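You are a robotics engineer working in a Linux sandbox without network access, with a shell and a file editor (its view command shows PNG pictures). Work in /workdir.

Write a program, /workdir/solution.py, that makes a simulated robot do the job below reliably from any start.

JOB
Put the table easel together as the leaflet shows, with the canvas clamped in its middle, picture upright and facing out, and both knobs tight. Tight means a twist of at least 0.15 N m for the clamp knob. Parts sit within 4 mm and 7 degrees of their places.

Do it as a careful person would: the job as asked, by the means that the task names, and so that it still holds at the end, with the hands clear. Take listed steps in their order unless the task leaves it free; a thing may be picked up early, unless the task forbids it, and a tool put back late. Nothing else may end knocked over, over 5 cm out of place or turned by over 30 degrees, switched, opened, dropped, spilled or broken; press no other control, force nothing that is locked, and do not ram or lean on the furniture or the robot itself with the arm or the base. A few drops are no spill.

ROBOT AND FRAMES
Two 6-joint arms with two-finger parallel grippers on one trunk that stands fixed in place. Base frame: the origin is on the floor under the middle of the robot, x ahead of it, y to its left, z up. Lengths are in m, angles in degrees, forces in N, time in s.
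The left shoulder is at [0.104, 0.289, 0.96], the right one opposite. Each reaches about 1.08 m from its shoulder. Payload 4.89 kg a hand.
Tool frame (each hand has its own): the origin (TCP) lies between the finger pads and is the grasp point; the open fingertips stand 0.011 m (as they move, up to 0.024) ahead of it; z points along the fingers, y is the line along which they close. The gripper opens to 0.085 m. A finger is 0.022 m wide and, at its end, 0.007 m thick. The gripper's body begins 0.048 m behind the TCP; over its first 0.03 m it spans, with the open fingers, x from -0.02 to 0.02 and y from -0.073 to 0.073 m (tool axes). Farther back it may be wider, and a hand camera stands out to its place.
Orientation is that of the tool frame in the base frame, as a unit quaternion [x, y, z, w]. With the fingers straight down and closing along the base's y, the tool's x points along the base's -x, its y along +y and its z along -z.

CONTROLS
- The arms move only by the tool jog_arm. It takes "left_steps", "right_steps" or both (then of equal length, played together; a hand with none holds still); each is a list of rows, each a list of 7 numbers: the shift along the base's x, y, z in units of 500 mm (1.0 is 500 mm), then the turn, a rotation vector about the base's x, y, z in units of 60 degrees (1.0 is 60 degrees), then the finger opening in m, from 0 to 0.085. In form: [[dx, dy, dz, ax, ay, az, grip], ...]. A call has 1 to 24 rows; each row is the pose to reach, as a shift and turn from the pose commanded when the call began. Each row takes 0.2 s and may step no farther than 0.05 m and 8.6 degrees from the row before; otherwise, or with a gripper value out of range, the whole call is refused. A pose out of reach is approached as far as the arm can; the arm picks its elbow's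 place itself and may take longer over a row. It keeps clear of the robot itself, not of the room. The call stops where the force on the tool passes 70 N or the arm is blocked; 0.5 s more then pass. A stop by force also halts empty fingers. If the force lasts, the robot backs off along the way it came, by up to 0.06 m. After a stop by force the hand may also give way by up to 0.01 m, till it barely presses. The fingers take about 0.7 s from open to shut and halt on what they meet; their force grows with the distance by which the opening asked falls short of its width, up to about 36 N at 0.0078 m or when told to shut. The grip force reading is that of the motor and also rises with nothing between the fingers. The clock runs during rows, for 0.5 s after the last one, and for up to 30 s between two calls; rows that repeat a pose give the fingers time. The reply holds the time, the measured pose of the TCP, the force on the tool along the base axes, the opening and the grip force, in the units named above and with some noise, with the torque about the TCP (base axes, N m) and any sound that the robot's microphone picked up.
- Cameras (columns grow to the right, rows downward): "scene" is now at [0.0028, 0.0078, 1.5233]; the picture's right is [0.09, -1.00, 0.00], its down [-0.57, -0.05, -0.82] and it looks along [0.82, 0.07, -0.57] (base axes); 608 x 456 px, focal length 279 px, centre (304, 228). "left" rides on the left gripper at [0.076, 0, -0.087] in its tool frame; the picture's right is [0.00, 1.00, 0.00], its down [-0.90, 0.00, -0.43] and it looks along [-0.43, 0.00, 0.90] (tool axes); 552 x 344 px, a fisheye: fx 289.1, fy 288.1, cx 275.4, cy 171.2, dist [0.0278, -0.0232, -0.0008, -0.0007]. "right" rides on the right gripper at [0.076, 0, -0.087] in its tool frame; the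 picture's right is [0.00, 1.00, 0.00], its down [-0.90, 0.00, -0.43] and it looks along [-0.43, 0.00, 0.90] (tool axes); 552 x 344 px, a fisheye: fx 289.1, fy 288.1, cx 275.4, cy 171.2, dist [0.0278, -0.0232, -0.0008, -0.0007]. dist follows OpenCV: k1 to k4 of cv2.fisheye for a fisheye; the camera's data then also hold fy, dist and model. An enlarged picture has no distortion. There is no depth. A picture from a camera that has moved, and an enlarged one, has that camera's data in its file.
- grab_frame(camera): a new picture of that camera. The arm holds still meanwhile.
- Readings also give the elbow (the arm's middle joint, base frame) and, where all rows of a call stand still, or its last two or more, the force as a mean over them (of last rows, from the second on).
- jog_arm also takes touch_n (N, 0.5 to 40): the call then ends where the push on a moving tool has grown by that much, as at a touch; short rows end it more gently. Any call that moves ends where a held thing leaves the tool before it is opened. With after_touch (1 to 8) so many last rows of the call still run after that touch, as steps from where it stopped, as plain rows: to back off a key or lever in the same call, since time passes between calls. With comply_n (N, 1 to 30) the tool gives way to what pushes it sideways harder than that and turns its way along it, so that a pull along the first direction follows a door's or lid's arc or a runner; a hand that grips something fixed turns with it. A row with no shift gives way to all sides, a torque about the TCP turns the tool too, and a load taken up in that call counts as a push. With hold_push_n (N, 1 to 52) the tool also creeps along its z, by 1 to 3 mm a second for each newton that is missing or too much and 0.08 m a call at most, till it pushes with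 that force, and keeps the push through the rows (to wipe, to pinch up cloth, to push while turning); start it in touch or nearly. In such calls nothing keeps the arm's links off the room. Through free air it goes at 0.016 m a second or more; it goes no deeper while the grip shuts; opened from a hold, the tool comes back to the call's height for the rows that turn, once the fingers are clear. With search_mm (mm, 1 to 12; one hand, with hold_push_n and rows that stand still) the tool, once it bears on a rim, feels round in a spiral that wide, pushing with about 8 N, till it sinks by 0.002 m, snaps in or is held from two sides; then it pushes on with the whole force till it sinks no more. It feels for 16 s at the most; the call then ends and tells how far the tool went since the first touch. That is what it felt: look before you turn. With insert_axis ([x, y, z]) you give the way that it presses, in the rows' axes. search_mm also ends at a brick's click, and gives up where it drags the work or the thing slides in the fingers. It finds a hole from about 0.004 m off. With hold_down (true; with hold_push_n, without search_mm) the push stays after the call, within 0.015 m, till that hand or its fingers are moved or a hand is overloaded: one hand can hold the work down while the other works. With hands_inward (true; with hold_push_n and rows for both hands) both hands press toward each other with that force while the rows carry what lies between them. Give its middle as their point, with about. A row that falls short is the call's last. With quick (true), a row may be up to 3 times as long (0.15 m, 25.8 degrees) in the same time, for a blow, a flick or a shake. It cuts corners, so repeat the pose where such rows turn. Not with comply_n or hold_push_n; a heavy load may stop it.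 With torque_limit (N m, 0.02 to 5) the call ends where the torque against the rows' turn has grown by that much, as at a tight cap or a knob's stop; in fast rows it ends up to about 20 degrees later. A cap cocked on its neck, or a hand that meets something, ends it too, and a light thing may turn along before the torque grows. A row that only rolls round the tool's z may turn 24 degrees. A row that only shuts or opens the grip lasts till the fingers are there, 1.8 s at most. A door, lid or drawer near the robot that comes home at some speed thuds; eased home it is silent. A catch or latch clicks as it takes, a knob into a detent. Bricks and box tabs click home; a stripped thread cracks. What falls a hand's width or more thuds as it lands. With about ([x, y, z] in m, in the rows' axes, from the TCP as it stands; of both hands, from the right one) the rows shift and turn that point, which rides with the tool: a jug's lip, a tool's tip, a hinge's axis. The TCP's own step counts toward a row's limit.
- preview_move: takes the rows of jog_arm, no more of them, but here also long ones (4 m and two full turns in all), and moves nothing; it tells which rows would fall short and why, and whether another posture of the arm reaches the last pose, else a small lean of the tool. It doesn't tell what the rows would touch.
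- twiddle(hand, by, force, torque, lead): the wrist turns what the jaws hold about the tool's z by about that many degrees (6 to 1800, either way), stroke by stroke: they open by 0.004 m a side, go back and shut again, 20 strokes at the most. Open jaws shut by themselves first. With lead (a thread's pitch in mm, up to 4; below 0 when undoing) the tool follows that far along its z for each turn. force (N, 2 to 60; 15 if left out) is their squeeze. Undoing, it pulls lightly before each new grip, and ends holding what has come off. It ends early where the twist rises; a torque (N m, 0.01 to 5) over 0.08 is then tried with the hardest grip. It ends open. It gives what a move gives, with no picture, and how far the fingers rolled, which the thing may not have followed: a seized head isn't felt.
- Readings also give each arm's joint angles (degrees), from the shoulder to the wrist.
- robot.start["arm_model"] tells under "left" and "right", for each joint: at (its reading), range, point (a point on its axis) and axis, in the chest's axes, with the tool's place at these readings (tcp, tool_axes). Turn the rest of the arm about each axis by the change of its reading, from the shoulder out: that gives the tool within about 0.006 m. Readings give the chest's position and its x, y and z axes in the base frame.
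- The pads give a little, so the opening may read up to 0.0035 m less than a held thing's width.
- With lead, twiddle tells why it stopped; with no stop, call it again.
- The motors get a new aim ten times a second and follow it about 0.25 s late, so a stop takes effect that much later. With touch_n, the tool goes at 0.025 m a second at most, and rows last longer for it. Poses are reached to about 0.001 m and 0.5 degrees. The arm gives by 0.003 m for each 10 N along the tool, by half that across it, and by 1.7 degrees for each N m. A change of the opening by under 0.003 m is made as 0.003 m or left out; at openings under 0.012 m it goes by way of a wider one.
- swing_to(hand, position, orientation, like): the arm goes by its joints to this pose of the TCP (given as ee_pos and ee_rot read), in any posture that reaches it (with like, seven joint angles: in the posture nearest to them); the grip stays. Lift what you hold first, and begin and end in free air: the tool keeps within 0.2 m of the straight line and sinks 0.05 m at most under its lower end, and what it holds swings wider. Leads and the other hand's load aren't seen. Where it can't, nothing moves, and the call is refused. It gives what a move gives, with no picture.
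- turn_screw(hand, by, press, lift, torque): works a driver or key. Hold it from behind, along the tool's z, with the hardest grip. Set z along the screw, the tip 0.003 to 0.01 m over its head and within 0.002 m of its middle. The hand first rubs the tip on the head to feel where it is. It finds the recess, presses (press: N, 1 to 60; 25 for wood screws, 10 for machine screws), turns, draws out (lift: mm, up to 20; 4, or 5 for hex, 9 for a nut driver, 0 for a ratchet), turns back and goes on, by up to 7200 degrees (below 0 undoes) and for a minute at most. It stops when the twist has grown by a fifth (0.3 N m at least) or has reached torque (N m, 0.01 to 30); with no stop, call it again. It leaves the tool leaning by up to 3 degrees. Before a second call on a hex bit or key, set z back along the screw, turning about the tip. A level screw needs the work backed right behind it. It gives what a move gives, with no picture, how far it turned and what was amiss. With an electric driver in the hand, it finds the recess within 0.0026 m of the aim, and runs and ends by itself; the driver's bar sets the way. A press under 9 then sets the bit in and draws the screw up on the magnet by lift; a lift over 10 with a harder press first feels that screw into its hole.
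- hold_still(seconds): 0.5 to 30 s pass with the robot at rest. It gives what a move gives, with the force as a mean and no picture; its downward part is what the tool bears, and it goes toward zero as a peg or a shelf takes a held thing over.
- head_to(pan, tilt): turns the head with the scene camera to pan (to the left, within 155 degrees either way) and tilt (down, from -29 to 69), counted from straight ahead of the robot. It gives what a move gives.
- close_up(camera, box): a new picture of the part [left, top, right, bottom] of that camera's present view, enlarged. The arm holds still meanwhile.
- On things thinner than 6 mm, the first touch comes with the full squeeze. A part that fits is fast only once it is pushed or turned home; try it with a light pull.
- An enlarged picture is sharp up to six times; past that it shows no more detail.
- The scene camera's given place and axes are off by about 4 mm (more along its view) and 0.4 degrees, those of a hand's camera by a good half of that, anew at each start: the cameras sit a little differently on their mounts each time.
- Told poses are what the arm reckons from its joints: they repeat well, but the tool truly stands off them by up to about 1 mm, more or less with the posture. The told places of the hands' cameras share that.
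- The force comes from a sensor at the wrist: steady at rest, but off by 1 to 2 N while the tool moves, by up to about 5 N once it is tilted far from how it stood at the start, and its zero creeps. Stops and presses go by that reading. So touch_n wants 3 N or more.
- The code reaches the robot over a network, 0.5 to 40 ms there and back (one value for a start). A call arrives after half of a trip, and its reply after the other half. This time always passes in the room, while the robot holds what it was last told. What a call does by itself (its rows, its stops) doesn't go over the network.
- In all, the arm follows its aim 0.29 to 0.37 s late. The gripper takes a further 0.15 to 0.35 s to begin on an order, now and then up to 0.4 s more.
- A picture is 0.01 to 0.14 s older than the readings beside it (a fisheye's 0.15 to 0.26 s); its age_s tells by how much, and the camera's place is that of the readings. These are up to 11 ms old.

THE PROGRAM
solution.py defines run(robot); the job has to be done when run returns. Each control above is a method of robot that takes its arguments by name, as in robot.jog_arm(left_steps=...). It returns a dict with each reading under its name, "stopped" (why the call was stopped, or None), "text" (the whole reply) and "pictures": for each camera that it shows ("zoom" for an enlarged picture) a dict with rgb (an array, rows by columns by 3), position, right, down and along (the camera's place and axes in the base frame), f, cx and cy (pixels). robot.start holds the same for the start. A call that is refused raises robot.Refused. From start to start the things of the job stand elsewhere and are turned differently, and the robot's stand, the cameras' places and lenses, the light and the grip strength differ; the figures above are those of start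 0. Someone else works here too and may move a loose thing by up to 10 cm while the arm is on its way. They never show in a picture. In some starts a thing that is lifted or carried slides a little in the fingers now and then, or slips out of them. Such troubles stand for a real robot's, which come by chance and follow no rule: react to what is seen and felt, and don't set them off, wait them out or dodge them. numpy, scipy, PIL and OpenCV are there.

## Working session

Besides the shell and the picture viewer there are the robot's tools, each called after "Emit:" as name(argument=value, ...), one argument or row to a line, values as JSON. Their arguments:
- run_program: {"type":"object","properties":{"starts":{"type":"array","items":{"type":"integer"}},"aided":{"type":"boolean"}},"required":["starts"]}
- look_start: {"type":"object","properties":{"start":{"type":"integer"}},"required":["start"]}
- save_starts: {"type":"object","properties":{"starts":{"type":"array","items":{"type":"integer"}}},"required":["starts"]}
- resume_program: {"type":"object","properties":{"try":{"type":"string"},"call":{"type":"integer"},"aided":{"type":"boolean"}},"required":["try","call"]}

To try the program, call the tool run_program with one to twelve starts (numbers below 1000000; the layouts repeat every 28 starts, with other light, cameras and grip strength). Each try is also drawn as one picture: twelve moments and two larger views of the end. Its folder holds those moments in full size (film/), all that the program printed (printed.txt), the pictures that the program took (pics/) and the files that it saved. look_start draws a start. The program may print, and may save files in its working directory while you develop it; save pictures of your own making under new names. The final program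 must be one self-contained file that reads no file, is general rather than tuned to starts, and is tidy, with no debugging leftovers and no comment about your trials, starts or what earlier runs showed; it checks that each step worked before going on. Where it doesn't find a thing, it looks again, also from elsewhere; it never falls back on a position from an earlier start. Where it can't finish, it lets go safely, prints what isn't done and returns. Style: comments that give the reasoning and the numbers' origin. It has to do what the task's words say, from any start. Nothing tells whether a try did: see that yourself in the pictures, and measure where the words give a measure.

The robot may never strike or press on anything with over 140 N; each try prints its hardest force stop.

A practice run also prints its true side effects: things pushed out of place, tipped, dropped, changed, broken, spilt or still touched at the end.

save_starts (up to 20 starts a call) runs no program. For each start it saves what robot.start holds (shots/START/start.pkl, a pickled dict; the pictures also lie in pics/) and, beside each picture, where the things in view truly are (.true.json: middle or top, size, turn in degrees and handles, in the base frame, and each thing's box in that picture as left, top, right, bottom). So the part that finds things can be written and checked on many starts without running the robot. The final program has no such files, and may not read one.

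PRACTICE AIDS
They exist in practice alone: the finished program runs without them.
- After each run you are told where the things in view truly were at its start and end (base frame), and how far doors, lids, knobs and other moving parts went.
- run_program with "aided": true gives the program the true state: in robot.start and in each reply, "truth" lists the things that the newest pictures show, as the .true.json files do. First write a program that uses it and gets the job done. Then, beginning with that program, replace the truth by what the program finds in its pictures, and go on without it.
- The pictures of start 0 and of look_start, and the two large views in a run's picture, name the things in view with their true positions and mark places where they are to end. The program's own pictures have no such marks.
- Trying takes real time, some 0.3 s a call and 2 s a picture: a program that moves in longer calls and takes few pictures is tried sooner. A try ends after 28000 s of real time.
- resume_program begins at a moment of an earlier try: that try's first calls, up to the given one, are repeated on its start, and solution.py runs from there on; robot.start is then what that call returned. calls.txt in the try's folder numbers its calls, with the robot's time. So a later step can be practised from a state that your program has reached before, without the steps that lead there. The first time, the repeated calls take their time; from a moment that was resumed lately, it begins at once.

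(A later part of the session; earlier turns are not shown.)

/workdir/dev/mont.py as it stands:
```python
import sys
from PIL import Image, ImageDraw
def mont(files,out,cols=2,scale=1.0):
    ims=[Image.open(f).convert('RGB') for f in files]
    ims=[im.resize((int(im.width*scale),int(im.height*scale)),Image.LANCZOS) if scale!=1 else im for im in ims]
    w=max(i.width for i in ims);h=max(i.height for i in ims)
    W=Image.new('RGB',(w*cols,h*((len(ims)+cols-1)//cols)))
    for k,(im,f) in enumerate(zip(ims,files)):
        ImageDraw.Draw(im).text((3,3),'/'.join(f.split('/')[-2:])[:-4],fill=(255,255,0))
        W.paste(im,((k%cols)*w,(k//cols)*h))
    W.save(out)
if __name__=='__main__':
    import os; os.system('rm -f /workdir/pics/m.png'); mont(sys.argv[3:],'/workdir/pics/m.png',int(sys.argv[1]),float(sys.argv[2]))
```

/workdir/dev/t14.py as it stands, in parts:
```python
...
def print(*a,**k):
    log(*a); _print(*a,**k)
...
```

```bash
cd /workdir/runs/039_start3040; sed -n 55,100p log.txt | cut -c1-200; ls v0[2-3]*; cd /workdir/dev; R=/workdir/runs/039_start3040; python3 mont.py 3 0.9 $R/v*_c73.jpg $R/v*_c75.jpg $R/v*_c78.jpg $R/v*_c88.jpg $R/v*_c90.jpg $R/v*_c93.jpg
```

```text
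[347s c150] examine upright True 0.75 [-26.46 143.62  20.41] r[-17.88  88.91 -22.91]
[347s c150] == usable upright {'left': [0.3, 0.5], 'right': [0.31, 0.53, 0.84, 0.86]} 0.0s
[347s c150] pick ('left', np.float64(0.022), '[-21.42   0.   145.82] r[ 0. 75.  0.]', array([0., 0., 1.]), 'skew', 0, 'passes', 1) 0.3s
[352s c153] see_lying [-175.54  152.64   20.88] r[-13.78  89.42 -18.82]
[360s c157] take False left 0.0364 0.0 
[362s c158] Setback: the left hand didn't get the upright.
[367s c161]    easel support 0.79 460 [ 0.17 -0.26  0.13] r[ 0.01 -0.13 -0.01]
[367s c161] find_easel [0. 0. 0.] r[0. 0. 0.]
[376s c165] examine upright True 0.75 [-27.25 139.35  20.65] r[-18.18  88.77 -22.45]
[376s c165] == usable upright {'left': [0.3, 0.5], 'right': [0.31, 0.53, 0.84, 0.86]} 0.0s
[376s c165] pick ('left', np.float64(0.022), '[-20.17   0.   151.56] r[ 0. 90.  0.]', array([0., 0., 1.]), 'skew', 0, 'passes', 1) 0.3s
[380s c168] see_lying [-174.15  147.53   20.57] r[-14.9   89.17 -19.13]
[388s c172] take False left 0.0364 0.0 
[389s c173] Setback: the left hand didn't get the upright.
[395s c176]    easel support 0.79 460 [ 0.08 -0.26  0.12] r[ 0.02 -0.13 -0.02]
[395s c176] find_easel [0. 0. 0.] r[0. 0. 0.]
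[404s c180] examine upright True 0.76 [-26.51 135.82  20.26] r[-17.9   88.85 -22.12]
[404s c180] == usable upright {'left': [0.3, 0.5], 'right': [0.31, 0.53, 0.84, 0.86]} 0.0s
[404s c180] pick ('left', np.float64(0.022), '[-15.68   0.   150.33] r[ 0. 45.  0.]', array([0., 0., 1.]), 'skew', 0, 'passes', 1) 0.3s
[410s c183] see_lying [-176.17  136.37   21.07] r[-17.8   88.45 -22.09]
[418s c187] take False left 0.0364 0.4 
[420s c188] Setback: the left hand didn't get the upright.
[426s c191]    easel support 0.78 460 [ 0.18 -0.27  0.12] r[ 0.01 -0.13 -0.02]
[426s c191] find_easel [0. 0. 0.] r[0. 0. 0.]
[434s c195] examine upright True 0.89 [-26.46 113.7   12.07] r[-20.33  88.32 -19.51]
[434s c195] == usable upright {'left': [0.3, 0.5], 'right': [0.31, 0.53, 0.84, 0.86]} 0.0s
[434s c195] pick ('left', np.float64(0.022), '[-11.44   0.    -4.44] r[ 0. 45.  0.]', array([0., 0., 1.]), 'skew', 0, 'passes', 1) 0.5s
[441s c198] see_lying [-174.32  111.21   10.9 ] r[-21.14  87.82 -20.24]
[443s c200] STOP jog_arm stopped in row 4 (left hand): the force on the tool changed by as much as was asked; the commanded pose now lies on the row's line, as far along as the tool got
[446s c201] Setback: the left hand didn't get the upright.
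[453s c204]    easel support 0.78 460 [ 0.12 -0.26  0.12] r[ 0.   -0.13 -0.03]
[453s c204] find_easel [0. 0. 0.] r[0. 0. 0.]
[461s c208] examine upright True 0.89 [-26.32 113.92  12.17] r[-20.46  88.29 -19.62]
[461s c208] == usable upright {'left': [0.3, 0.5], 'right': [0.31, 0.53, 0.84, 0.86]} 0.0s
[461s c208] pick ('left', np.float64(0.022), '[-21.42   0.     1.26] r[ 0. 75.  0.]', array([0., 0., 1.]), 'skew', 0, 'passes', 1) 0.5s
[466s c211] see_lying [-175.45  111.29   11.31] r[-21.59  88.15 -20.7 ]
[472s c214] take True left 0.022 22.9 [-0.28  0.   -0.34] r[ 0.   -0.04  0.  ]
[493s c223] see_held 0.86 [(0.84, 258.0), (0.88, 228.0)] grasp [-21.64   0.2    2.32] r[ 0.22 75.2  -0.2 ]
[502s c226] take True right 0.022 22.8 [-0.1   0.    0.21] r[0.   0.27 0.  ]
[505s c228] handed to right [-147.18   -4.11  210.85] r[-81.63 120.13 -92.  ]
[520s c233]   carry [ 0.84  0.75 53.58] r[ 0.01  0.05 -0.04] F[0.28 0.8  1.27] T[-0.08  0.25 -0.16]
[525s c237] see_held 0.94 [(0.91, 142.0), (0.99, 104.0), (0.25, 1.0)] grasp [-14.73   0.3  118.54] r[ -0.65 105.48   0.52]
[525s c237]   joint [ 1.27 -0.46 53.7 ] r[-0.03 -0.16 -0.79] F[0.15 0.8  0.84] T[-0.08  0.21 -0.16] []
[528s c238]   carry [ 0.04 -0.02 53.27] r[-0.17 -0.16 -0.3 ] F[0.32 0.8  0.47] T[-0.08  0.15 -0.16]
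[529s c239]   carry [ 0.15 -0.53 42.94] r[ 0.25 -0.06  0.08] F[0.33 0.9  0.98] T[-0.08  0.23 -0.17]
[529s c240] STOP jog_arm stopped in row 9 (right hand): the force on the tool changed by as much as was asked; the commanded pose now lies on the row's line, as far along as the tool go
v020_right_c51.jpg
v021_right_c55.jpg
v022_left_c58.jpg
v023_scene_c71.jpg
v024_left_c73.jpg
v025_left_c75.jpg
v026_left_c78.jpg
v027_scene_c86.jpg
v028_left_c88.jpg
v029_left_c90.jpg
v030_left_c93.jpg
v031_scene_c101.jpg
v032_left_c103.jpg
v033_left_c105.jpg
v034_left_c108.jpg
v035_scene_c116.jpg
v036_left_c118.jpg
v037_left_c120.jpg
v038_left_c123.jpg
v039_scene_c131.jpg
```

View /workdir/pics/m.png

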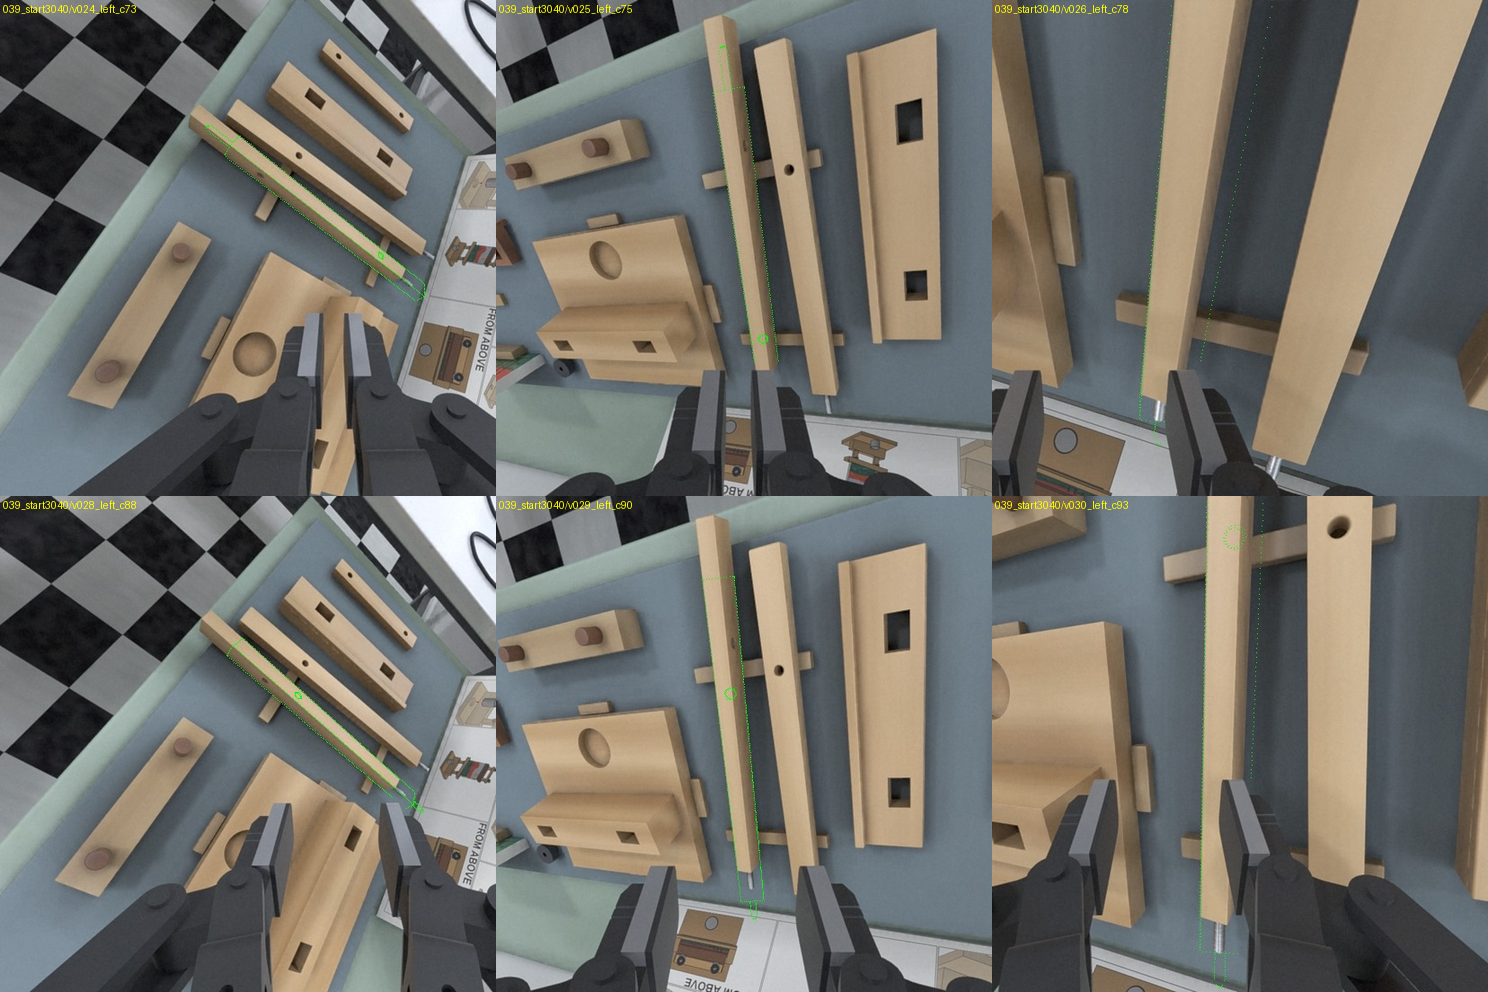

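```bash
cd /workdir/runs/039_start3045; ls v*_c29[0-9].jpg v*_c30[0-5].jpg; python3 - <<'E'
import glob,sys,re
sys.path.insert(0,'/workdir/dev')
from mont import mont
fs=[f for f in sorted(glob.glob('/workdir/runs/039_start3045/pics/*_zoom.png')) if 335<=int(re.findall(r'(\d+)_zoom',f)[0])<=392]
print(len(fs))
mont(fs,'/workdir/pics/m.png',7,0.38)
E
grep -n -E "Setback|DONE|pegs home|find_easel|STOP jog_arm stopped in row [0-9]+ \((left|right) hand\): the (arm|held)" /workdir/runs/039_start2016/log.txt | cut -c1-240
```

```text
v077_scene_c305.jpg
22
19:[251s c90] Setback: the upright didn't go in.
30:[293s c103] Setback: the upright didn't go in.
47:[332s c126] DONE upright cpu 20
64:[398s c159] DONE upright cpu 10
79:[456s c188] DONE peg cpu 8
94:[515s c215] DONE peg cpu 7
122:[677s c286] DONE ledge cpu 36
136:[736s c318] DONE canvas cpu 11
164:[872s c385] DONE clamp cpu 24
185:[981s c439] DONE top rail cpu 13
190:[1028s c458] pegs home True ['[ 0.15  0.33 -0.66] r[ 0.15 -0.1   0.  ]', '[ 0.01 -0.04 -0.55] r[ 0.22 -0.15  0.  ]'] base [ 0.04 -0.07 -0.15] r[ 0.09 -0.03  0.18]
240:[1406s c648] DONE knob cpu 18
245:[1447s c668] pegs home True ['[ 0.34  0.38 -0.71] r[0.52 0.02 0.  ]', '[ 0.07  0.02 -0.87] r[0.13 0.02 0.  ]'] base [-0.01 -0.02 -0.17] r[ 0.11 -0.03  0.18]
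252:[1490s c684] Setback: the right arm fell short.
254:[1500s c688] Setback: the right arm fell short.
301:[1600s c738] Setback: the knob didn't go in.
362:[1945s c916] DONE knob cpu 50
367:[1987s c935] pegs home True ['[ 0.43  0.74 -0.97] r[-0.49  0.09 -0.01]', '[-0.51  0.12 -1.07] r[ 0.21 -0.16 -0.  ]'] base [-1.64 -2.84 -0.03] r[-0.21  0.    0.65]
387:[2062s c975] DONE cup cpu 11ls: cannot access 'v*_c29[0-9].jpg': No such file or directory
```

View /workdir/pics/m.png

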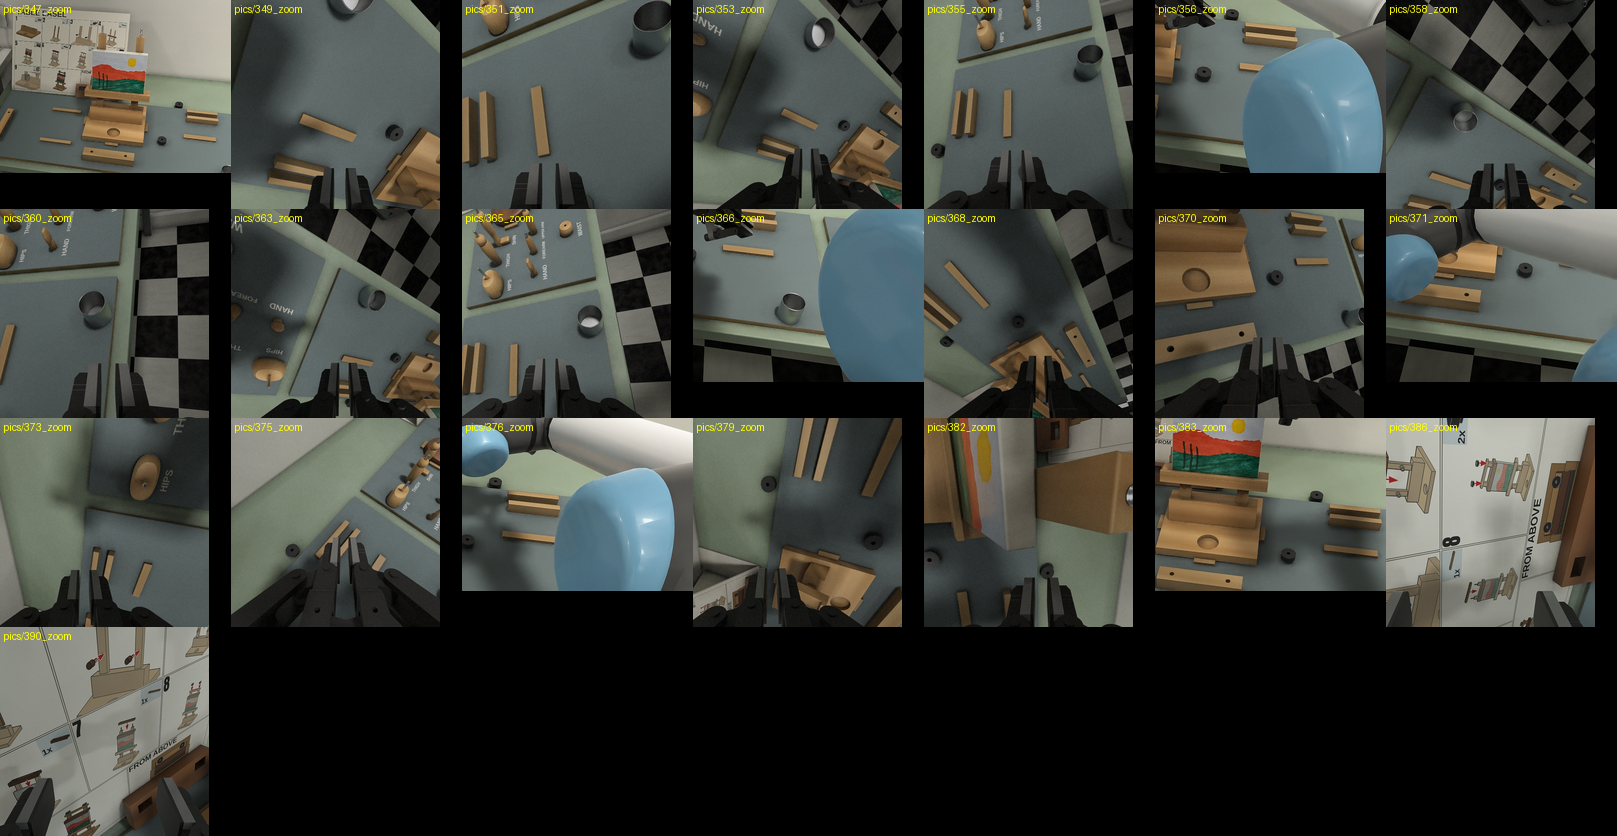

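```bash
cd /workdir/runs; sed -n 246,387p 039_start2016/log.txt | grep -v -E "STOP jog_arm stopped in row [0-9]+ \((left|right) hand\): the force on the tool changed|NOTE" | cut -c1-220; sed -n 292,301p 039_start3045/calls.txt
```

```text
[1447s c668] == usable knob {'left': [0.08, 0.2, 0.35], 'right': []} 0.0s
[1447s c668] pick None 1.9s
[1447s c668] any_hold right 0.028 0.042 [ 177.93 -273.11   17.6 ] r[ -5.61 154.5    1.21] [0. 0. 1.] skew 1 10.4s
[1474s c677] see_lying [ 181.85 -272.1     4.37] r[-133.    121.26   -0.1 ]
[1480s c680] take True right 0.026 28.1 [-0.11 -0.    0.19] r[ 0.   -0.27 -0.  ]
[1483s c681] pick ('right', 0.028, '[  0.     0.   -11.33] r[  0.   0. 135.]', array([0., 0., 1.]), 'skew', 10, 'passes', 1) 2.2s
[1490s c684] Setback: the right arm fell short.
[1492s c685] == usable knob {'left': [0.08, 0.2, 0.35], 'right': []} 0.0s
[1500s c688] Setback: the right arm fell short.
[1502s c689] == usable knob {'left': [0.08, 0.2, 0.35], 'right': []} 0.0s
[1518s c696] see_held 0.91 [(0.92, 58.0), (0.9, 187.0)] grasp [  0.33   5.19 -13.76] r[ 19.84 -20.42  88.44]
[1527s c699] take True left 0.026 28.3 [-0.44  0.    0.38] r[0.   0.28 0.  ]
[1531s c701] handed to left [ -44.16 -231.27  104.12] r[-59.88  92.56  36.74]
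[1551s c706]   carry [ 0.28  0.56 19.33] r[ 0.21 -0.07 -0.03] F[-1.44 -2.7  -1.07] T[ 0.11 -0.2   0.47]
[1557s c710] see_held 0.77 [(0.53, 105.0), (0.89, 204.0), (0.0, 0.0)] grasp [-14.34   0.4   17.82] r[ 0.21 98.05  0.25]
[1557s c710]   joint [-1.66 -3.75 19.9 ] r[0.4  0.11 0.08] F[-1.3  -2.69 -1.27] T[ 0.12 -0.19  0.44] ['[  0.04  54.87 -40.3 ] r[-0.56  0.06 -0.2 ]']
[1561s c711]   carry [-0.54 -0.2  20.56] r[-0.    0.04 -0.01] F[-1.23 -2.99 -1.06] T[ 0.11 -0.18  0.51]
[1561s c714] see_held 0.77 [(0.54, 114.0), (0.89, 203.0), (0.0, 0.0)] grasp [-14.74   0.64  18.09] r[ 0.27 98.04  0.33]
[1561s c714]   joint [-0.37 -0.41 20.2 ] r[-0.11 -0.03  0.26] F[-1.22 -3.   -1.06] T[ 0.11 -0.18  0.51] ['[ -0.11  54.9  -40.21] r[-0.54  0.13 -0.47]']
[1565s c715]   carry [ 0.11  0.8  19.18] r[-0.11 -0.03  0.26] F[-1.35 -2.9  -0.88] T[ 0.12 -0.14  0.49]
[1570s c716]   sweep [-55, 40]
[1571s c717]   carry [ 0.34  0.1  17.29] r[-0.02 -0.02 -0.3 ] F[-1.59 -2.9  -1.23] T[ 0.12 -0.17  0.49]
[1574s c718]   slide [-0.29  0.02 14.63] r[-0.02 -0.02 -0.3 ] F[-1.41 -2.81  0.02] T[ 0.14 -0.18  0.48]
[1574s c719]   carry [ 1.41  0.18 15.95] r[-0.11 -0.03  0.43] F[-1.18 -2.5  -1.25] T[ 0.12 -0.19  0.44]
[1576s c720]   slide [ 0.91  0.05 14.75] r[-0.11 -0.03  0.26] F[-1.03 -2.5  -0.41] T[ 0.14 -0.23  0.44]
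[1577s c721]   carry [ 0.83 -0.68 15.74] r[-0.02 -0.02 -0.3 ] F[-1.3  -2.6  -1.17] T[ 0.12 -0.17  0.44]
[1579s c722]   slide [ 0.48 -0.93 14.86] r[-0.02 -0.02 -0.14] F[-1.58 -2.51 -0.21] T[ 0.13 -0.23  0.44]
[1580s c723]   carry [-0.26  1.11 15.56] r[-0.02 -0.02 -0.3 ] F[-1.2  -3.1  -1.16] T[ 0.1  -0.18  0.49]
[1582s c724]   slide [ 0.01  0.82 14.59] r[-0.02 -0.02 -0.3 ] F[-1.18 -2.71 -0.14] T[ 0.09 -0.19  0.45]
[1583s c725]   carry [-0.79 -0.92 15.63] r[0.29 0.04 0.35] F[-1.59 -2.7  -1.23] T[ 0.12 -0.17  0.44]
[1584s c726]   slide [-0.77 -0.51 14.53] r[ 0.29 -0.03  0.35] F[-1.61 -2.61 -0.01] T[ 0.11 -0.18  0.42]
[1585s c727]   carry [ 0.01 -0.75 15.85] r[-0.1   0.23 -0.06] F[-1.15 -2.59 -1.45] T[ 0.13 -0.22  0.44]
[1587s c728]   slide [ 0.13 -0.64 14.65] r[-0.1   0.23 -0.06] F[-1.33 -2.5  -0.47] T[ 0.14 -0.25  0.42]
[1588s c729]   carry [-0.19  0.8  15.5 ] r[ 0.06 -0.19 -0.06] F[-1.36 -3.   -1.39] T[ 0.13 -0.2   0.5 ]
[1590s c730]   slide [ 0.06  0.81 14.85] r[ 0.06 -0.28 -0.06] F[-1.38 -2.71 -0.17] T[ 0.14 -0.19  0.44]
[1591s c731]   carry [-2.2   0.74 15.55] r[-0.1   0.29 -0.06] F[-1.11 -2.79 -1.65] T[ 0.13 -0.22  0.47]
[1592s c732]   slide [-2.14  0.55 14.65] r[-0.1   0.29 -0.06] F[-1.25 -2.6  -0.35] T[ 0.14 -0.22  0.44]
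[1593s c733]   carry [-0.1  0.2 16. ] r[ 0.06 -0.12 -0.06] F[-1.5  -2.4  -1.21] T[ 0.1  -0.19  0.41]
[1595s c734]   slide [-0.53  0.21 14.74] r[ 0.06 -0.28 -0.06] F[-0.97 -2.8  -0.2 ] T[ 0.1  -0.2   0.45]
[1596s c735]   carry [-1.02  1.26 15.77] r[-0.2   0.29  0.51] F[-1.27 -2.5  -1.37] T[ 0.13 -0.21  0.41]
[1598s c736]   slide [-0.74  1.17 14.8 ] r[-0.11  0.29  0.43] F[-1.46 -2.61 -0.29] T[ 0.11 -0.25  0.44]
[1599s c737]   carry [ 1.26  0.01 15.57] r[ 0.06 -0.28 -0.06] F[-1.36 -2.7  -1.39] T[ 0.1  -0.2   0.45]
[1600s c738]   slide [ 1.2  -0.28 14.74] r[ 0.06 -0.28 -0.06] F[-1.59 -2.61 -0.11] T[ 0.12 -0.22  0.44]
[1600s c738]   groped
[1600s c738] Setback: the knob didn't go in.
[1604s c740]   slide [ 1.63 -0.12 19.7 ] r[ 0.06 -0.28 -0.06] F[-1.33 -2.69 -1.59] T[ 0.1  -0.22  0.42]
[1604s c740] == usable knob {'left': [0.08, 0.2, 0.35], 'right': []} 0.0s
[1607s c742]   carry [ 0.44  0.05 20.05] r[-0.01 -0.06 -0.04] F[-1.44 -2.3  -1.07] T[ 0.1  -0.16  0.43]
[1613s c746] see_held 0.91 [(0.96, 100.0), (0.89, 202.0), (0.0, 0.0)] grasp [-14.48   0.3   18.02] r[ 0.05 97.98  0.07]
[1613s c746]   joint [ 0.08 -1.6  20.42] r[0.75 0.02 0.36] F[-1.39 -2.8  -1.29] T[ 0.12 -0.18  0.47] ['[  0.16  54.92 -40.42] r[-0.46 -0.01 -0.4 ]']
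[1617s c747]   carry [-0.24  0.26 19.47] r[0.11 0.5  0.19] F[-1.41 -3.09 -1.7 ] T[ 0.13 -0.27  0.5 ]
[1624s c748]   sweep [-55, 40]
[1625s c749]   carry [ 0.46 -0.14 16.66] r[-0.21 -0.07 -0.3 ] F[-1.53 -2.8  -1.62] T[ 0.11 -0.24  0.49]
[1627s c750]   slide [ 0.07 -0.13 14.87] r[-0.21 -0.07 -0.3 ] F[-1.35 -2.6  -0.36] T[ 0.13 -0.25  0.48]
[1628s c751]   carry [-0.55  1.33 16.08] r[ 0.19 -0.08  0.27] F[-1.11 -2.5  -1.13] T[ 0.12 -0.17  0.44]
[1629s c752]   slide [-0.26  1.13 15.02] r[ 0.19 -0.08  0.27] F[-0.95 -2.8  -0.29] T[ 0.13 -0.24  0.48]
[1630s c753]   carry [-0.23 -0.34 15.76] r[-0.21 -0.24 -0.3 ] F[-1.04 -2.39 -1.53] T[ 0.12 -0.23  0.42]
[1632s c754]   slide [-0.29 -0.23 14.93] r[-0.21 -0.24 -0.3 ] F[-1.47 -2.31 -0.28] T[ 0.09 -0.17  0.42]
[1633s c755]   carry [-0.58 -0.02 16.21] r[0.11 0.24 0.19] F[-1.37 -2.3  -1.38] T[ 0.12 -0.21  0.4 ]
[1634s c756]   slide [-0.18  0.29 15.06] r[0.11 0.24 0.19] F[-1.45 -2.5  -0.38] T[ 0.13 -0.25  0.43]
[1636s c757]   carry [ 0.64  0.25 15.01] r[0.11 0.24 0.03] F[-1.24 -2.39 -1.56] T[ 0.13 -0.25  0.41]
[1637s c758]   slide [ 0.64  0.29 14.95] r[0.11 0.02 0.19] F[-1.2  -2.6  -0.64] T[ 0.13 -0.22  0.43]
[1638s c759]   carry [ 1.79 -0.62 15.86] r[ 0.2   0.02 -0.38] F[-1.13 -2.6  -1.03] T[ 0.12 -0.15  0.43]
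[1641s c760]   slide [ 1.6  -0.52  8.07] r[ 0.28  0.18 -0.29] F[-1.07 -2.19 -1.94] T[ 0.42 -0.13  0.52]
[1641s c760]   groped
[1643s c761]   slide [ 1.5  -0.42  8.06] r[ 0.28  0.18 -0.29] F[-0.79 -2.7  -0.67] T[ 0.17 -0.24  0.49]
[1649s c764]   sweep [-55, 40]
[1649s c764]   sweep [-85, 60]
[1649s c764]   sweep [-85, 70]
[1668s c773]   stroke 155 to_go 1950 tw -0.08 [0.07] un 0.14 [-0.6  3.3  4.1]
[1680s c777]   stroke 155 to_go 1795 tw 0.01 [0.12] un 0.11 [-0.7  2.7  4.6]
[1692s c781]   stroke 155 to_go 1640 tw 0.03 [0.08] un 0.05 [-0.7  3.7  4.6]
[1704s c785]   stroke 155 to_go 1485 tw 0.05 [0.18] un 0.13 [-1.2  2.7  1.6]
[1709s c788]   on stud 4.22 to_go 1485
[1735s c800] pressed pegs
[1735s c800]   sweep [-55, 40]
[1735s c800]   sweep [-85, 60]
[1735s c800]   sweep [-85, 70]
[1757s c811]   stroke 155 to_go 1330 tw 0.05 [0.19] un 0.14 [-0.1  3.8  4.5]
[1769s c815]   stroke 155 to_go 1175 tw 0.05 [0.16] un 0.11 [-0.9  4.1  4.2]
[1781s c819]   stroke 155 to_go 1020 tw -0.01 [0.2] un 0.21 [0.2 3.8 3.9]
[1792s c823]   stroke 155 to_go 865 tw 0.02 [0.15] un 0.13 [-1.1  4.3  4. ]
[1804s c827]   stroke 155 to_go 710 tw 0.05 [0.14] un 0.09 [-0.6  4.9  3.2]
[1816s c831]   stroke 155 to_go 555 tw 0.03 [0.19] un 0.16 [-0.2  3.9  1.6]
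[1828s c835]   stroke 155 to_go 400 tw 0.05 [0.11] un 0.06 [-1.5  4.6  3.4]
[1833s c838]   on stud 0.5 to_go 400
[1859s c850] pressed pegs
[1859s c850]   sweep [-55, 40]
[1859s c850]   sweep [-85, 60]
[1859s c850]   sweep [-85, 70]
[1882s c861]   stroke 155 to_go 245 tw 0.01 [0.13] un 0.12 [-0.2  3.6  1.7]
[1911s c885]   stroke 155 to_go 90 tw -0.0 [0.06, 0.08, 0.13, 0.19, 0.17, 0.17, 0.22, 0.24, 0.16, 0.18, 0.18, 0.14, 0.18, 0.21, 0.13, 0.1, 0.11, 0.16, 0.19, 0.11, 0.11] un 0.11 [-1.   3.7  4.8]
[1930s c900]   stroke 90 to_go 0 tw 0.07 [0.02, 0.08, 0.1, 0.08, 0.13, 0.06, 0.1, 0.05, 0.1, 0.04, 0.1, 0.11] un 0.04 [-0.8  3.5  4.3]
[1942s c910]   stroke 60 to_go -52 tw 0.39 [0.12, 0.16, 0.02, 0.14, 0.25, 0.31, 0.37] un -0.02 [-1.3  2.7  3.1]
[1945s c913]   on stud -0.49 to_go -52
[1945s c916] DONE knob cpu 50
[1945s c916] saved state9.pkl
[1973s c928] pressed pegs
[1987s c935] pegs home True ['[ 0.43  0.74 -0.97] r[-0.49  0.09 -0.01]', '[-0.51  0.12 -1.07] r[ 0.21 -0.16 -0.  ]'] base [-1.64 -2.84 -0.03] r[-0.21  0.    0.65]
[2002s c941] see_lying [ -49.5  -188.66    1.96] r[  0.09  -0.37 -15.38]
[2002s c941] is_mouth True
[2002s c941] == usable cup {'left': [0.2, 0.4, 0.55], 'right': [0.2, 0.2, 0.4, 0.41, 0.55, 0.64]} 0.1s
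[2002s c941] pick ('right', 0.04, '[ 4.98 -0.   41.67] r[  -0. -160.   -0.]', array([0., 0., 1.]), 'skew', 0, 'passes', 0) 0.0s
[2007s c944] see_lying [ -48.95 -188.73    1.72] r[ -0.15  -0.39 -15.45]
[2013s c947] take True right 0.04 27.6 [ 0.03 -0.   -0.35] r[-0.    0.05 -0.  ]
[2028s c953]   carry [-0.21  0.77 20.47] r[0.35 0.24 0.25] F[-0.21 -0.7   0.3 ] T[0.1  0.04 0.04]
[2032s c957] see_held 0.86 [(0.75, 138.0), (0.91, 256.0), (0.95, 18.0)] grasp [-4.05 -0.61 44.72] r[176.94   0.11  30.69]
[2032s c957]   joint [-2.02  2.63 17.88] r[ 0.93 -0.13  0.23] F[ 0.29 -0.7  -0.1 ] T[0.1  0.07 0.03] []
[2035s c958]   carry [ 0.83  0.4  20.97] r[-0.16 -0.35 -0.19] F[ 0.29 -1.2  -0.81] T[0.15 0.06 0.04]
[2035s c961] see_held 0.86 [(0.75, 128.0), (0.91, 255.0), (0.88, 19.0)] grasp [-4.28 -0.35 44.93] r[176.96   0.1   30.74]
[2035s c961]   joint [ 0.79  0.01 20.71] r[-0.07 -0.33 -0.11] F[ 0.29 -1.2  -0.81] T[0.15 0.06 0.04] []
[2038s c962]   carry [-0.38 -0.39 21.66] r[-0.06  0.14 -0.11] F[-0.01 -1.1  -0.41] T[0.16 0.02 0.04]
[2040s c963]   carry [-0.55 -0.16  8.27] r[-0.06  0.14 -0.11] F[ 0.09 -0.7  -0.21] T[0.1  0.04 0.04]
[2043s c964]   slide [-0.14 -0.6   1.06] r[-0.06  0.14 -0.11] F[-0.01 -0.9  -0.11] T[0.14 0.04 0.04]
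[2045s c965]   slide [-0.34 -0.58  0.06] r[-0.2   0.14 -0.02] F[ 0.09 -0.91  0.89] T[ 0.12 -0.01  0.05]
[2062s c975] see_lying [-21.92  -5.82  13.96] r[-1.15 -0.37  0.72]
[2062s c975] is_mouth True
[2062s c975] DONE cup cpu 11
292 677.4 s jog_arm
293 679.7 s jog_arm
294 685.3 s jog_arm
295 694.5 s jog_arm
296 696.2 s jog_arm
297 697.3 s jog_arm
298 699.5 s jog_arm
299 701.1 s jog_arm
300 703.1 s hold_still
301 704.5 s jog_arm
```

```bash
cd /workdir/runs/039_start2016; ls v*.jpg | tail -32 | tr '\n' ' '; ls r*.pkl | tail -14 | tr '\n' ' '; cd /workdir/dev; R=/workdir/runs/039_start2016; python3 mont.py 4 0.7 $R/v*_c668.jpg $R/v*_c666.jpg $R/v*_c933.jpg $R/v*_c935.jpg $R/v*_c788.jpg $R/v*_c838.jpg $R/v*_c913.jpg $R/v*_c916.jpg
```

```text
v133_left_c695.jpg v134_right_c696.jpg v135_right_c708.jpg v136_left_c709.jpg v137_scene_c710.jpg v138_right_c712.jpg v139_left_c713.jpg v140_scene_c714.jpg v141_right_c744.jpg v142_left_c745.jpg v143_scene_c746.jpg v144_left_c788.jpg v145_left_c838.jpg v146_left_c913.jpg v147_right_c914.jpg v148_left_c915.jpg v149_scene_c916.jpg v150_left_c933.jpg v151_right_c934.jpg v152_scene_c935.jpg v153_right_c941.jpg v154_right_c944.jpg v155_left_c955.jpg v156_right_c956.jpg v157_scene_c957.jpg v158_left_c959.jpg v159_right_c960.jpg v160_scene_c961.jpg v161_left_c968.jpg v162_right_c969.jpg v163_scene_c970.jpg v164_left_c975.jpg r135_knob.pkl r138_knob.pkl r141_knob.pkl r144_upright.pkl r145_upright.pkl r146_upright.pkl r147_upright.pkl r150_base.pkl r153_cup.pkl r154_cup.pkl r155_cup.pkl r158_cup.pkl r161_base.pkl r164_cup.pkl 
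```

View /workdir/pics/m.png

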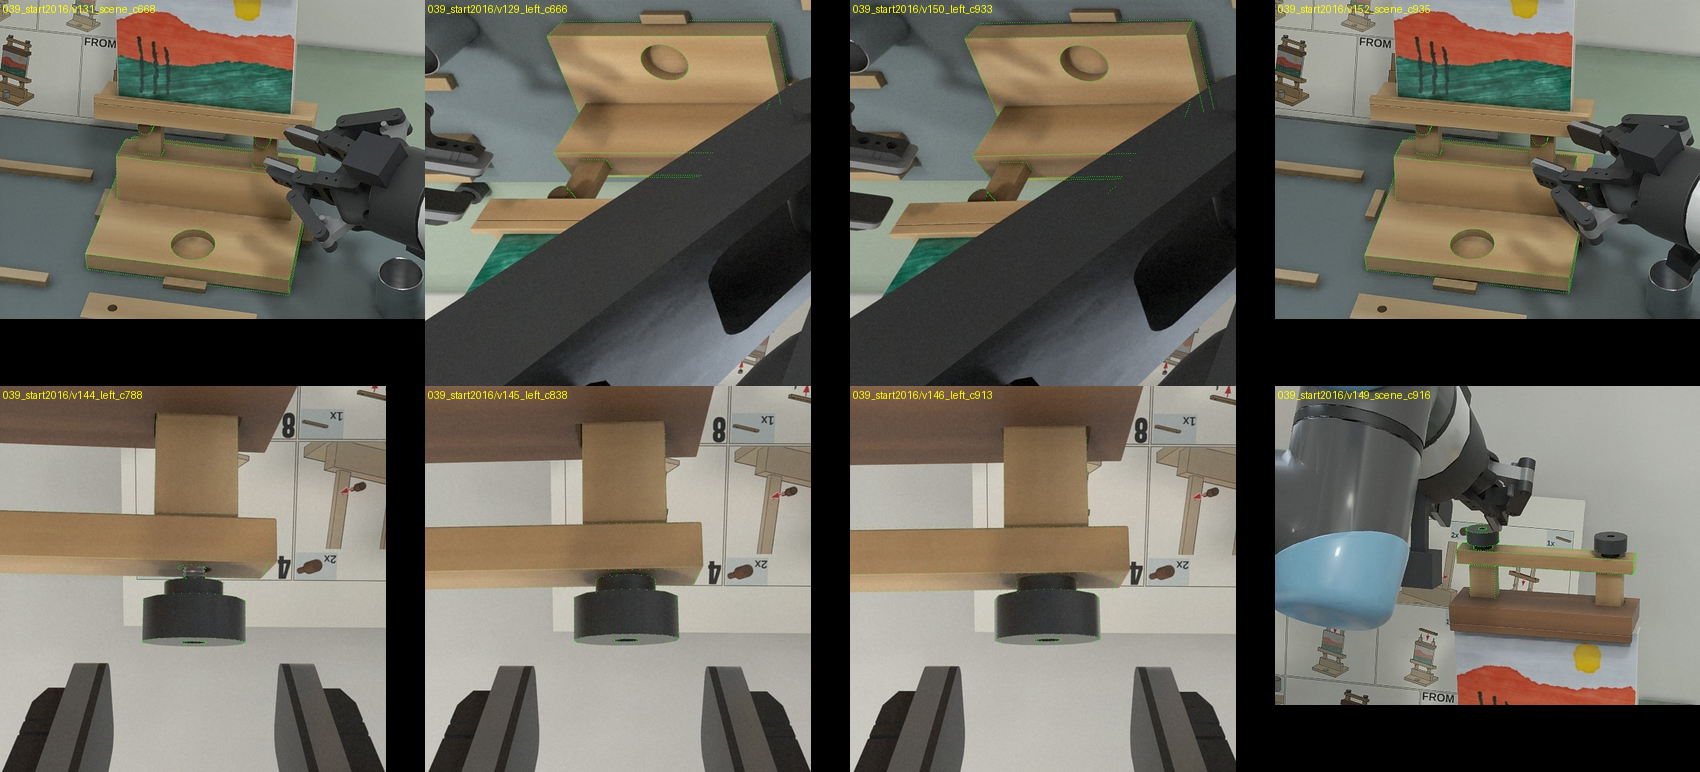

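```bash
cd /workdir/runs; f(){ grep -v -E "NOTE|STOP jog_arm stopped in row [0-9]+ \((left|right) hand\): the force on the tool changed" $1/log.txt | grep -B$3 -A$4 "$2" | cut -c1-200; echo; }; f 039_start3050 "isn't home" 7 1; f 039_start3047 "isn't home" 7 1; f 039_start3036 "fell short" 5 4; f 039_start2018 "didn't get" 5 6; grep -h "pegs home" 039_*/log.txt | sed 's/.*base//' | cut -c1-60 | paste - - - 
```

```text
[620s c263] see_held 0.84 [(0.83, 138.0), (0.89, 103.0), (0.81, 138.0)] grasp [ 0.13 92.85 73.96] r[ 94.72  94.12 -49.49]
[620s c263]   joint [-10.79   0.74  22.75] r[-0.44 -0.64  1.13] F[-0.49 -1.81 -0.49] T[ 0.22 -0.08  0.1 ] ['[ -0.47 -55.13 -39.55] r[ 0.09  0.04 -0.08]', '[ -0.09  55.4  -40.  ] r[ 0.11  0.45 -0.  ]']
[624s c264]   carry [-11.72   1.04  21.47] r[0.25 0.03 0.2 ] F[-0.29 -1.7   0.66] T[ 0.34 -0.05  0.07]
[626s c265]   carry [-3.39 -0.33 14.57] r[-0.11 -0.11  0.24] F[-1.48 -1.12 -0.16] T[ 0.21 -0.16  0.21]
[629s c266]   slide [-3.75 -0.41  6.83] r[ 0.   -0.08  0.14] F[-1.61 -1.42  0.62] T[ 0.29 -0.1   0.11]
[630s c267]   slide [-4.09 -1.01  5.5 ] r[-0.3  -0.08  0.3 ] F[-1.58 -1.61  3.27] T[ 0.15 -0.04  0.12]
[632s c268]   slide [-4.44 -1.04  5.53] r[-0.48 -0.12  0.21] F[-1.18 -2.11  2.23] T[ 0.23 -0.09  0.14]
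[632s c268] Setback: the canvas isn't home.
[636s c270]   slide [-4.61 -0.27 20.34] r[-0.08  0.02 -0.2 ] F[-1.25 -1.52 -0.83] T[ 0.14 -0.14  0.17]
--
[924s c390] see_held 0.93 [(0.9, 330.0), (0.97, 201.0), (0.93, 139.0)] grasp [-48.     0.71   4.86] r[69.12 69.45 69.42]
[924s c390]   joint [ 0.63  0.95 53.95] r[-0.32  0.5   0.42] F[ 0.9  -0.7   1.18] T[0.04 0.27 0.05] ['[ -0.09 -54.99 -39.88] r[-0.06  0.61 -0.13]', '[ -0.08  55.18 -40.06] r[-0.14  0.55 -0.03]']
[927s c391]   carry [-0.69  0.17 54.23] r[ 0.03 -0.14 -0.18] F[ 0.69 -0.4   1.76] T[ 0.03  0.37 -0.01]
[928s c392]   carry [ 1.25 -0.62 46.55] r[ 0.03 -0.14 -0.18] F[-0.08 -0.7   1.51] T[0.07 0.32 0.02]
[932s c393]   slide [ 0.77 -0.48 38.27] r[-0.03 -0.19 -0.13] F[ 0.06 -0.1   1.33] T[ 0.04  0.31 -0.01]
[934s c394]   slide [-0.65 -0.64 11.87] r[-0.08 -0.94 -0.19] F[-0.77 -0.8   2.5 ] T[0.05 0.21 0.05]
[936s c395]   slide [-0.88 -0.68 11.96] r[-0.02 -1.34 -0.24] F[-0.82 -0.9   2.8 ] T[0.05 0.18 0.07]
[936s c395] Setback: the clamp isn't home.
[944s c398]   slide [-0.25 -0.27 78.28] r[-0.19 -0.71 -0.32] F[-0.03 -0.3   0.71] T[ 0.04  0.19 -0.03]

[248s c102]   carry [-0.13  0.06 52.05] r[0.18 0.15 0.35] F[-6.01 -4.32 -0.35] T[ 0.12 -0.2   0.66]
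[250s c103]   carry [-0.46  0.29 43.56] r[-0.16  0.15 -0.12] F[-6.31 -4.63 -0.4 ] T[ 0.13 -0.22  0.71]
[252s c104]   slide [-0.26  0.23 39.22] r[-0.17 -0.01 -0.28] F[-5.67 -4.72  1.74] T[ 0.11 -0.14  0.71]
[252s c105] STOP jog_arm stopped in row 4 (left hand): it sank and bears again, or is held from two sides; the commanded pose is now the measured one
[258s c105]   feel [ 1.7   1.39 32.86] r[-0.81 -0.16  0.07] F[-6.19 -5.23 -1.6 ] T[ 0.08 -0.17  0.78] ["left joints allow a turn about the tool's z of: [180.0, -170.0]", 'the left tool went since the 
[260s c106]   slide [ 2.53  1.7  15.81] r[-0.48 -0.42  0.22] F[-5.2  -5.73 -6.61] T[ 0.27 -0.2   0.78]
[265s c107]   slide [3.13 1.94 4.76] r[-0.57 -0.26 -0.02] F[-4.95 -4.62 -2.9 ] T[ 0.19 -0.3   0.77]
[265s c107] Setback: the upright isn't home.
[272s c109]   slide [ 1.52  1.75 52.83] r[-0.73 -0.16 -0.02] F[-6.21 -4.63 -0.39] T[ 0.12 -0.22  0.7 ]

[274s c107]   slide [-1.08  0.89 40.46] r[0.16 0.38 0.16] F[ 3.04 -2.48 -1.59] T[ 0.08 -0.31  0.36]
[292s c108]   feel [-1.72  1.51 39.58] r[-0.41 -0.44 -0.06] F[ 2.96 -4.18  5.2 ] T[-0.19 -0.5   0.24] ["left joints allow a turn about the tool's z of: [170.0, -170.0]", 'the left tool went since the 
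[292s c108] Setback: the upright didn't go in.
[296s c110]   slide [-2.16  4.08 48.47] r[0.08 0.07 0.08] F[ 2.79 -1.99 -4.18] T[ 0.06 -0.41  0.3 ]
[296s c110] == usable upright {'left': [0.3, 0.5], 'right': []} 0.0s
[304s c113] Setback: the left arm fell short.
[306s c114] == usable upright {'left': [0.3, 0.5], 'right': []} 0.0s
[309s c116]   carry [ 0.96  0.34 52.55] r[ 0.31 -0.35 -0.33] F[ 2.91 -2.28 -3.14] T[ 0.09 -0.29  0.36]
[318s c121] see_held 0.92 [(0.96, 144.0), (0.99, 100.0), (0.67, 49.0)] grasp [-16.98   0.13 117.45] r[ -0.03 101.95  -0.17]
[318s c121]   joint [-5.71  0.95 53.26] r[ 0.49  2.93 -0.48] F[ 3.27 -2.08 -2.87] T[ 0.08 -0.26  0.31] []

[1388s c633] see_lying [  47.34 -174.24    0.26] r[-0.42  0.06 66.14]
[1395s c636] take True right 0.0281 26.8 [ 0.28 -0.    0.28] r[-0.    0.16  0.  ]
[1413s c645] see_held 0.95 [(0.99, 88.0), (0.92, 124.0)] grasp [ 1.32 -0.05 23.95] r[ -23.47 -178.18   -1.36]
[1413s c645] handed to right [ -38.7  -131.38   88.95] r[ 29.81  42.   -77.18]
[1436s c653] see_held 0.94 [(0.95, 114.0), (0.93, 124.0)] grasp [ 1.36  0.01 24.49] r[ -23.38 -177.59   -1.74]
[1442s c656] Setback: the left hand didn't get the knob.
[1444s c657] == usable knob {'left': [0.08, 0.2, 0.35], 'right': []} 0.0s
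[1444s c657] pick ('left', 0.028, '[-14.87   0.    21.41] r[  0. 110.   0.]', array([0., 0., 1.]), 'skew', 0, 'passes', 0) 0.0s
[1469s c664] set_down [ -76.06 -170.17   -0.63] r[-0.94 -0.82  1.37]
[1477s c669] examine knob True 0.89 [ -77.83 -169.04    8.02] r[0.03 0.15 1.37]
[1477s c669] pick ('left', 0.028, '[-14.87   0.    21.41] r[  0. 110.   0.]', array([0., 0., 1.]), 'skew', 0, 'passes', 0) 0.0s
[1489s c673] see_lying [ -78.57 -170.71   -0.33] r[ 0.1  -0.09  1.33]

 [ 0.04 -0.07 -0.15] r[ 0.09 -0.03  0.18]	 [-0.01 -0.02 -0.17] r[ 0.11 -0.03  0.18]	 [-1.64 -2.84 -0.03] r[-0.21  0.    0.65]
 [ 0.78 -0.03 -0.16] r[ 0.04 -0.15 -0.24]	 [ 1.13  0.34 -0.17] r[ 0.05 -0.16 -0.28]	 [ 1.01  0.71 -0.18] r[ 0.06 -0.16 -0.33]
 [-0.69 -1.2  -0.09] r[ 0.05 -0.08 -0.4 ]	 [-0.01 -0.82 -0.07] r[ 0.07 -0.05 -0.46]	 [ 0.5  -0.87 -0.05] r[ 0.09 -0.04 -0.55]
 [ 0.72 -0.69 -0.22] r[ 0.04 -0.1  -0.12]	 [ 0.95  0.06 -0.21] r[ 0.06 -0.09 -0.58]	 [ 1.17  0.1  -0.22] r[ 0.1  -0.1  -0.59]
 [-1.3   1.   -0.02] r[ 0.04 -0.1   0.37]	 [-1.47  1.18 -0.01] r[ 0.05 -0.09  0.27]	 [-0.99  1.22 -0.  ] r[ 0.06 -0.08  0.34]
 [-0.82  0.18  0.02] r[0.04 0.07 0.14]	 [-0.32  0.46  0.03] r[0.08 0.07 0.07]	 [-0.28 -0.05  0.03] r[0.09 0.07 0.18]
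 [ 0.22 -0.36 -0.1 ] r[ 0.   -0.11  0.05]	 [-0.75  0.89 -0.08] r[ 0.01 -0.12 -0.65]	 [-1.    1.39 -0.07] r[ 0.03 -0.1  -1.02]
 [-0.01 -0.34  0.01] r[-0.01 -0.11 -0.14]	 [ 0.35 -0.32  0.01] r[ 0.01 -0.11 -0.1 ]	 [1.12 1.17 0.01] r[ 0.03 -0.12 -0.89]
 [ 0.48 -1.04 -0.06] r[ 0.06 -0.07  0.36]	 [-0.82  1.   -0.07] r[ 0.08 -0.06 -0.81]	 [-1.01  0.82 -0.05] r[ 0.08 -0.05 -0.74]
 [ 1.01  0.63 -0.04] r[-0.02 -0.14  0.26]	 [ 1.24  0.78 -0.01] r[ 0.01 -0.12  0.22]	 [1.68 1.03 0.01] r[ 0.04 -0.1   0.14]
 [-1.03  1.44 -0.03] r[-0.01 -0.1  -0.12]	 [-0.7   1.52 -0.01] r[-0.   -0.09 -0.34]	 [-0.26  1.73  0.  ] r[-0.   -0.09 -0.37]
```

```bash
cd /workdir/runs; grep -h "examine" 039_*/log.txt | grep -v -E "clamp False 0 " | awk '{print $4,$5,$6}' | sort | awk '{k=$1" "$2; a[k]=a[k]" "$3} END{for(k in a) print k":"a[k]}'; ls 039_start3040/r02*.pkl; ls -d 0[23][0-9]_start*/ | sed 's/_start.*//' | sort | uniq -c | tr '\n' ' '
```

```text
top rail: True True
cup False: 0.72 0.75 0.75 0.76 0.76 0.77 0.78 0.78 0.78 0.79 0.8 0.8 0.84
knob True: 0.39 0.77 0.85 0.87 0.88 0.89 0.91
knob False: 0 0 0.54 0.71 0.75 0.78 0.78 0.79 0.79 0.79 0.81 0.83 0.83 0.83 0.83 0.83 0.84 0.84 0.85 0.86 0.86 0.86 0.87 0.88 0.88 0.88 0.89 0.89
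cup True: 0.14
upright True: 0.73 0.74 0.74 0.75 0.75 0.76 0.77 0.77 0.89 0.89
clamp True: 0.24 0.73 0.76 0.77 0.77 0.78 0.78 0.78 0.79 0.9
clamp False: 0.22 0.25 0.28 0.33 0.4 0.43 0.48 0.49 0.49 0.56 0.58 0.62 0.77 0.84 0.86 0.86 0.86 0.86 0.88 0.88 0.89 0.9 0.9 0.91
039_start3040/r020_knob.pkl
039_start3040/r022_upright.pkl
039_start3040/r023_base.pkl
039_start3040/r024_upright.pkl
039_start3040/r026_upright.pkl
039_start3040/r027_base.pkl
039_start3040/r028_upright.pkl
      1 020       6 021       1 022       1 023       1 024       1 025       1 026      10 027      12 028       6 029       8 030       8 031       1 032       1 033       8 034      10 035       5 036       7 037      10 038      12 039 
```

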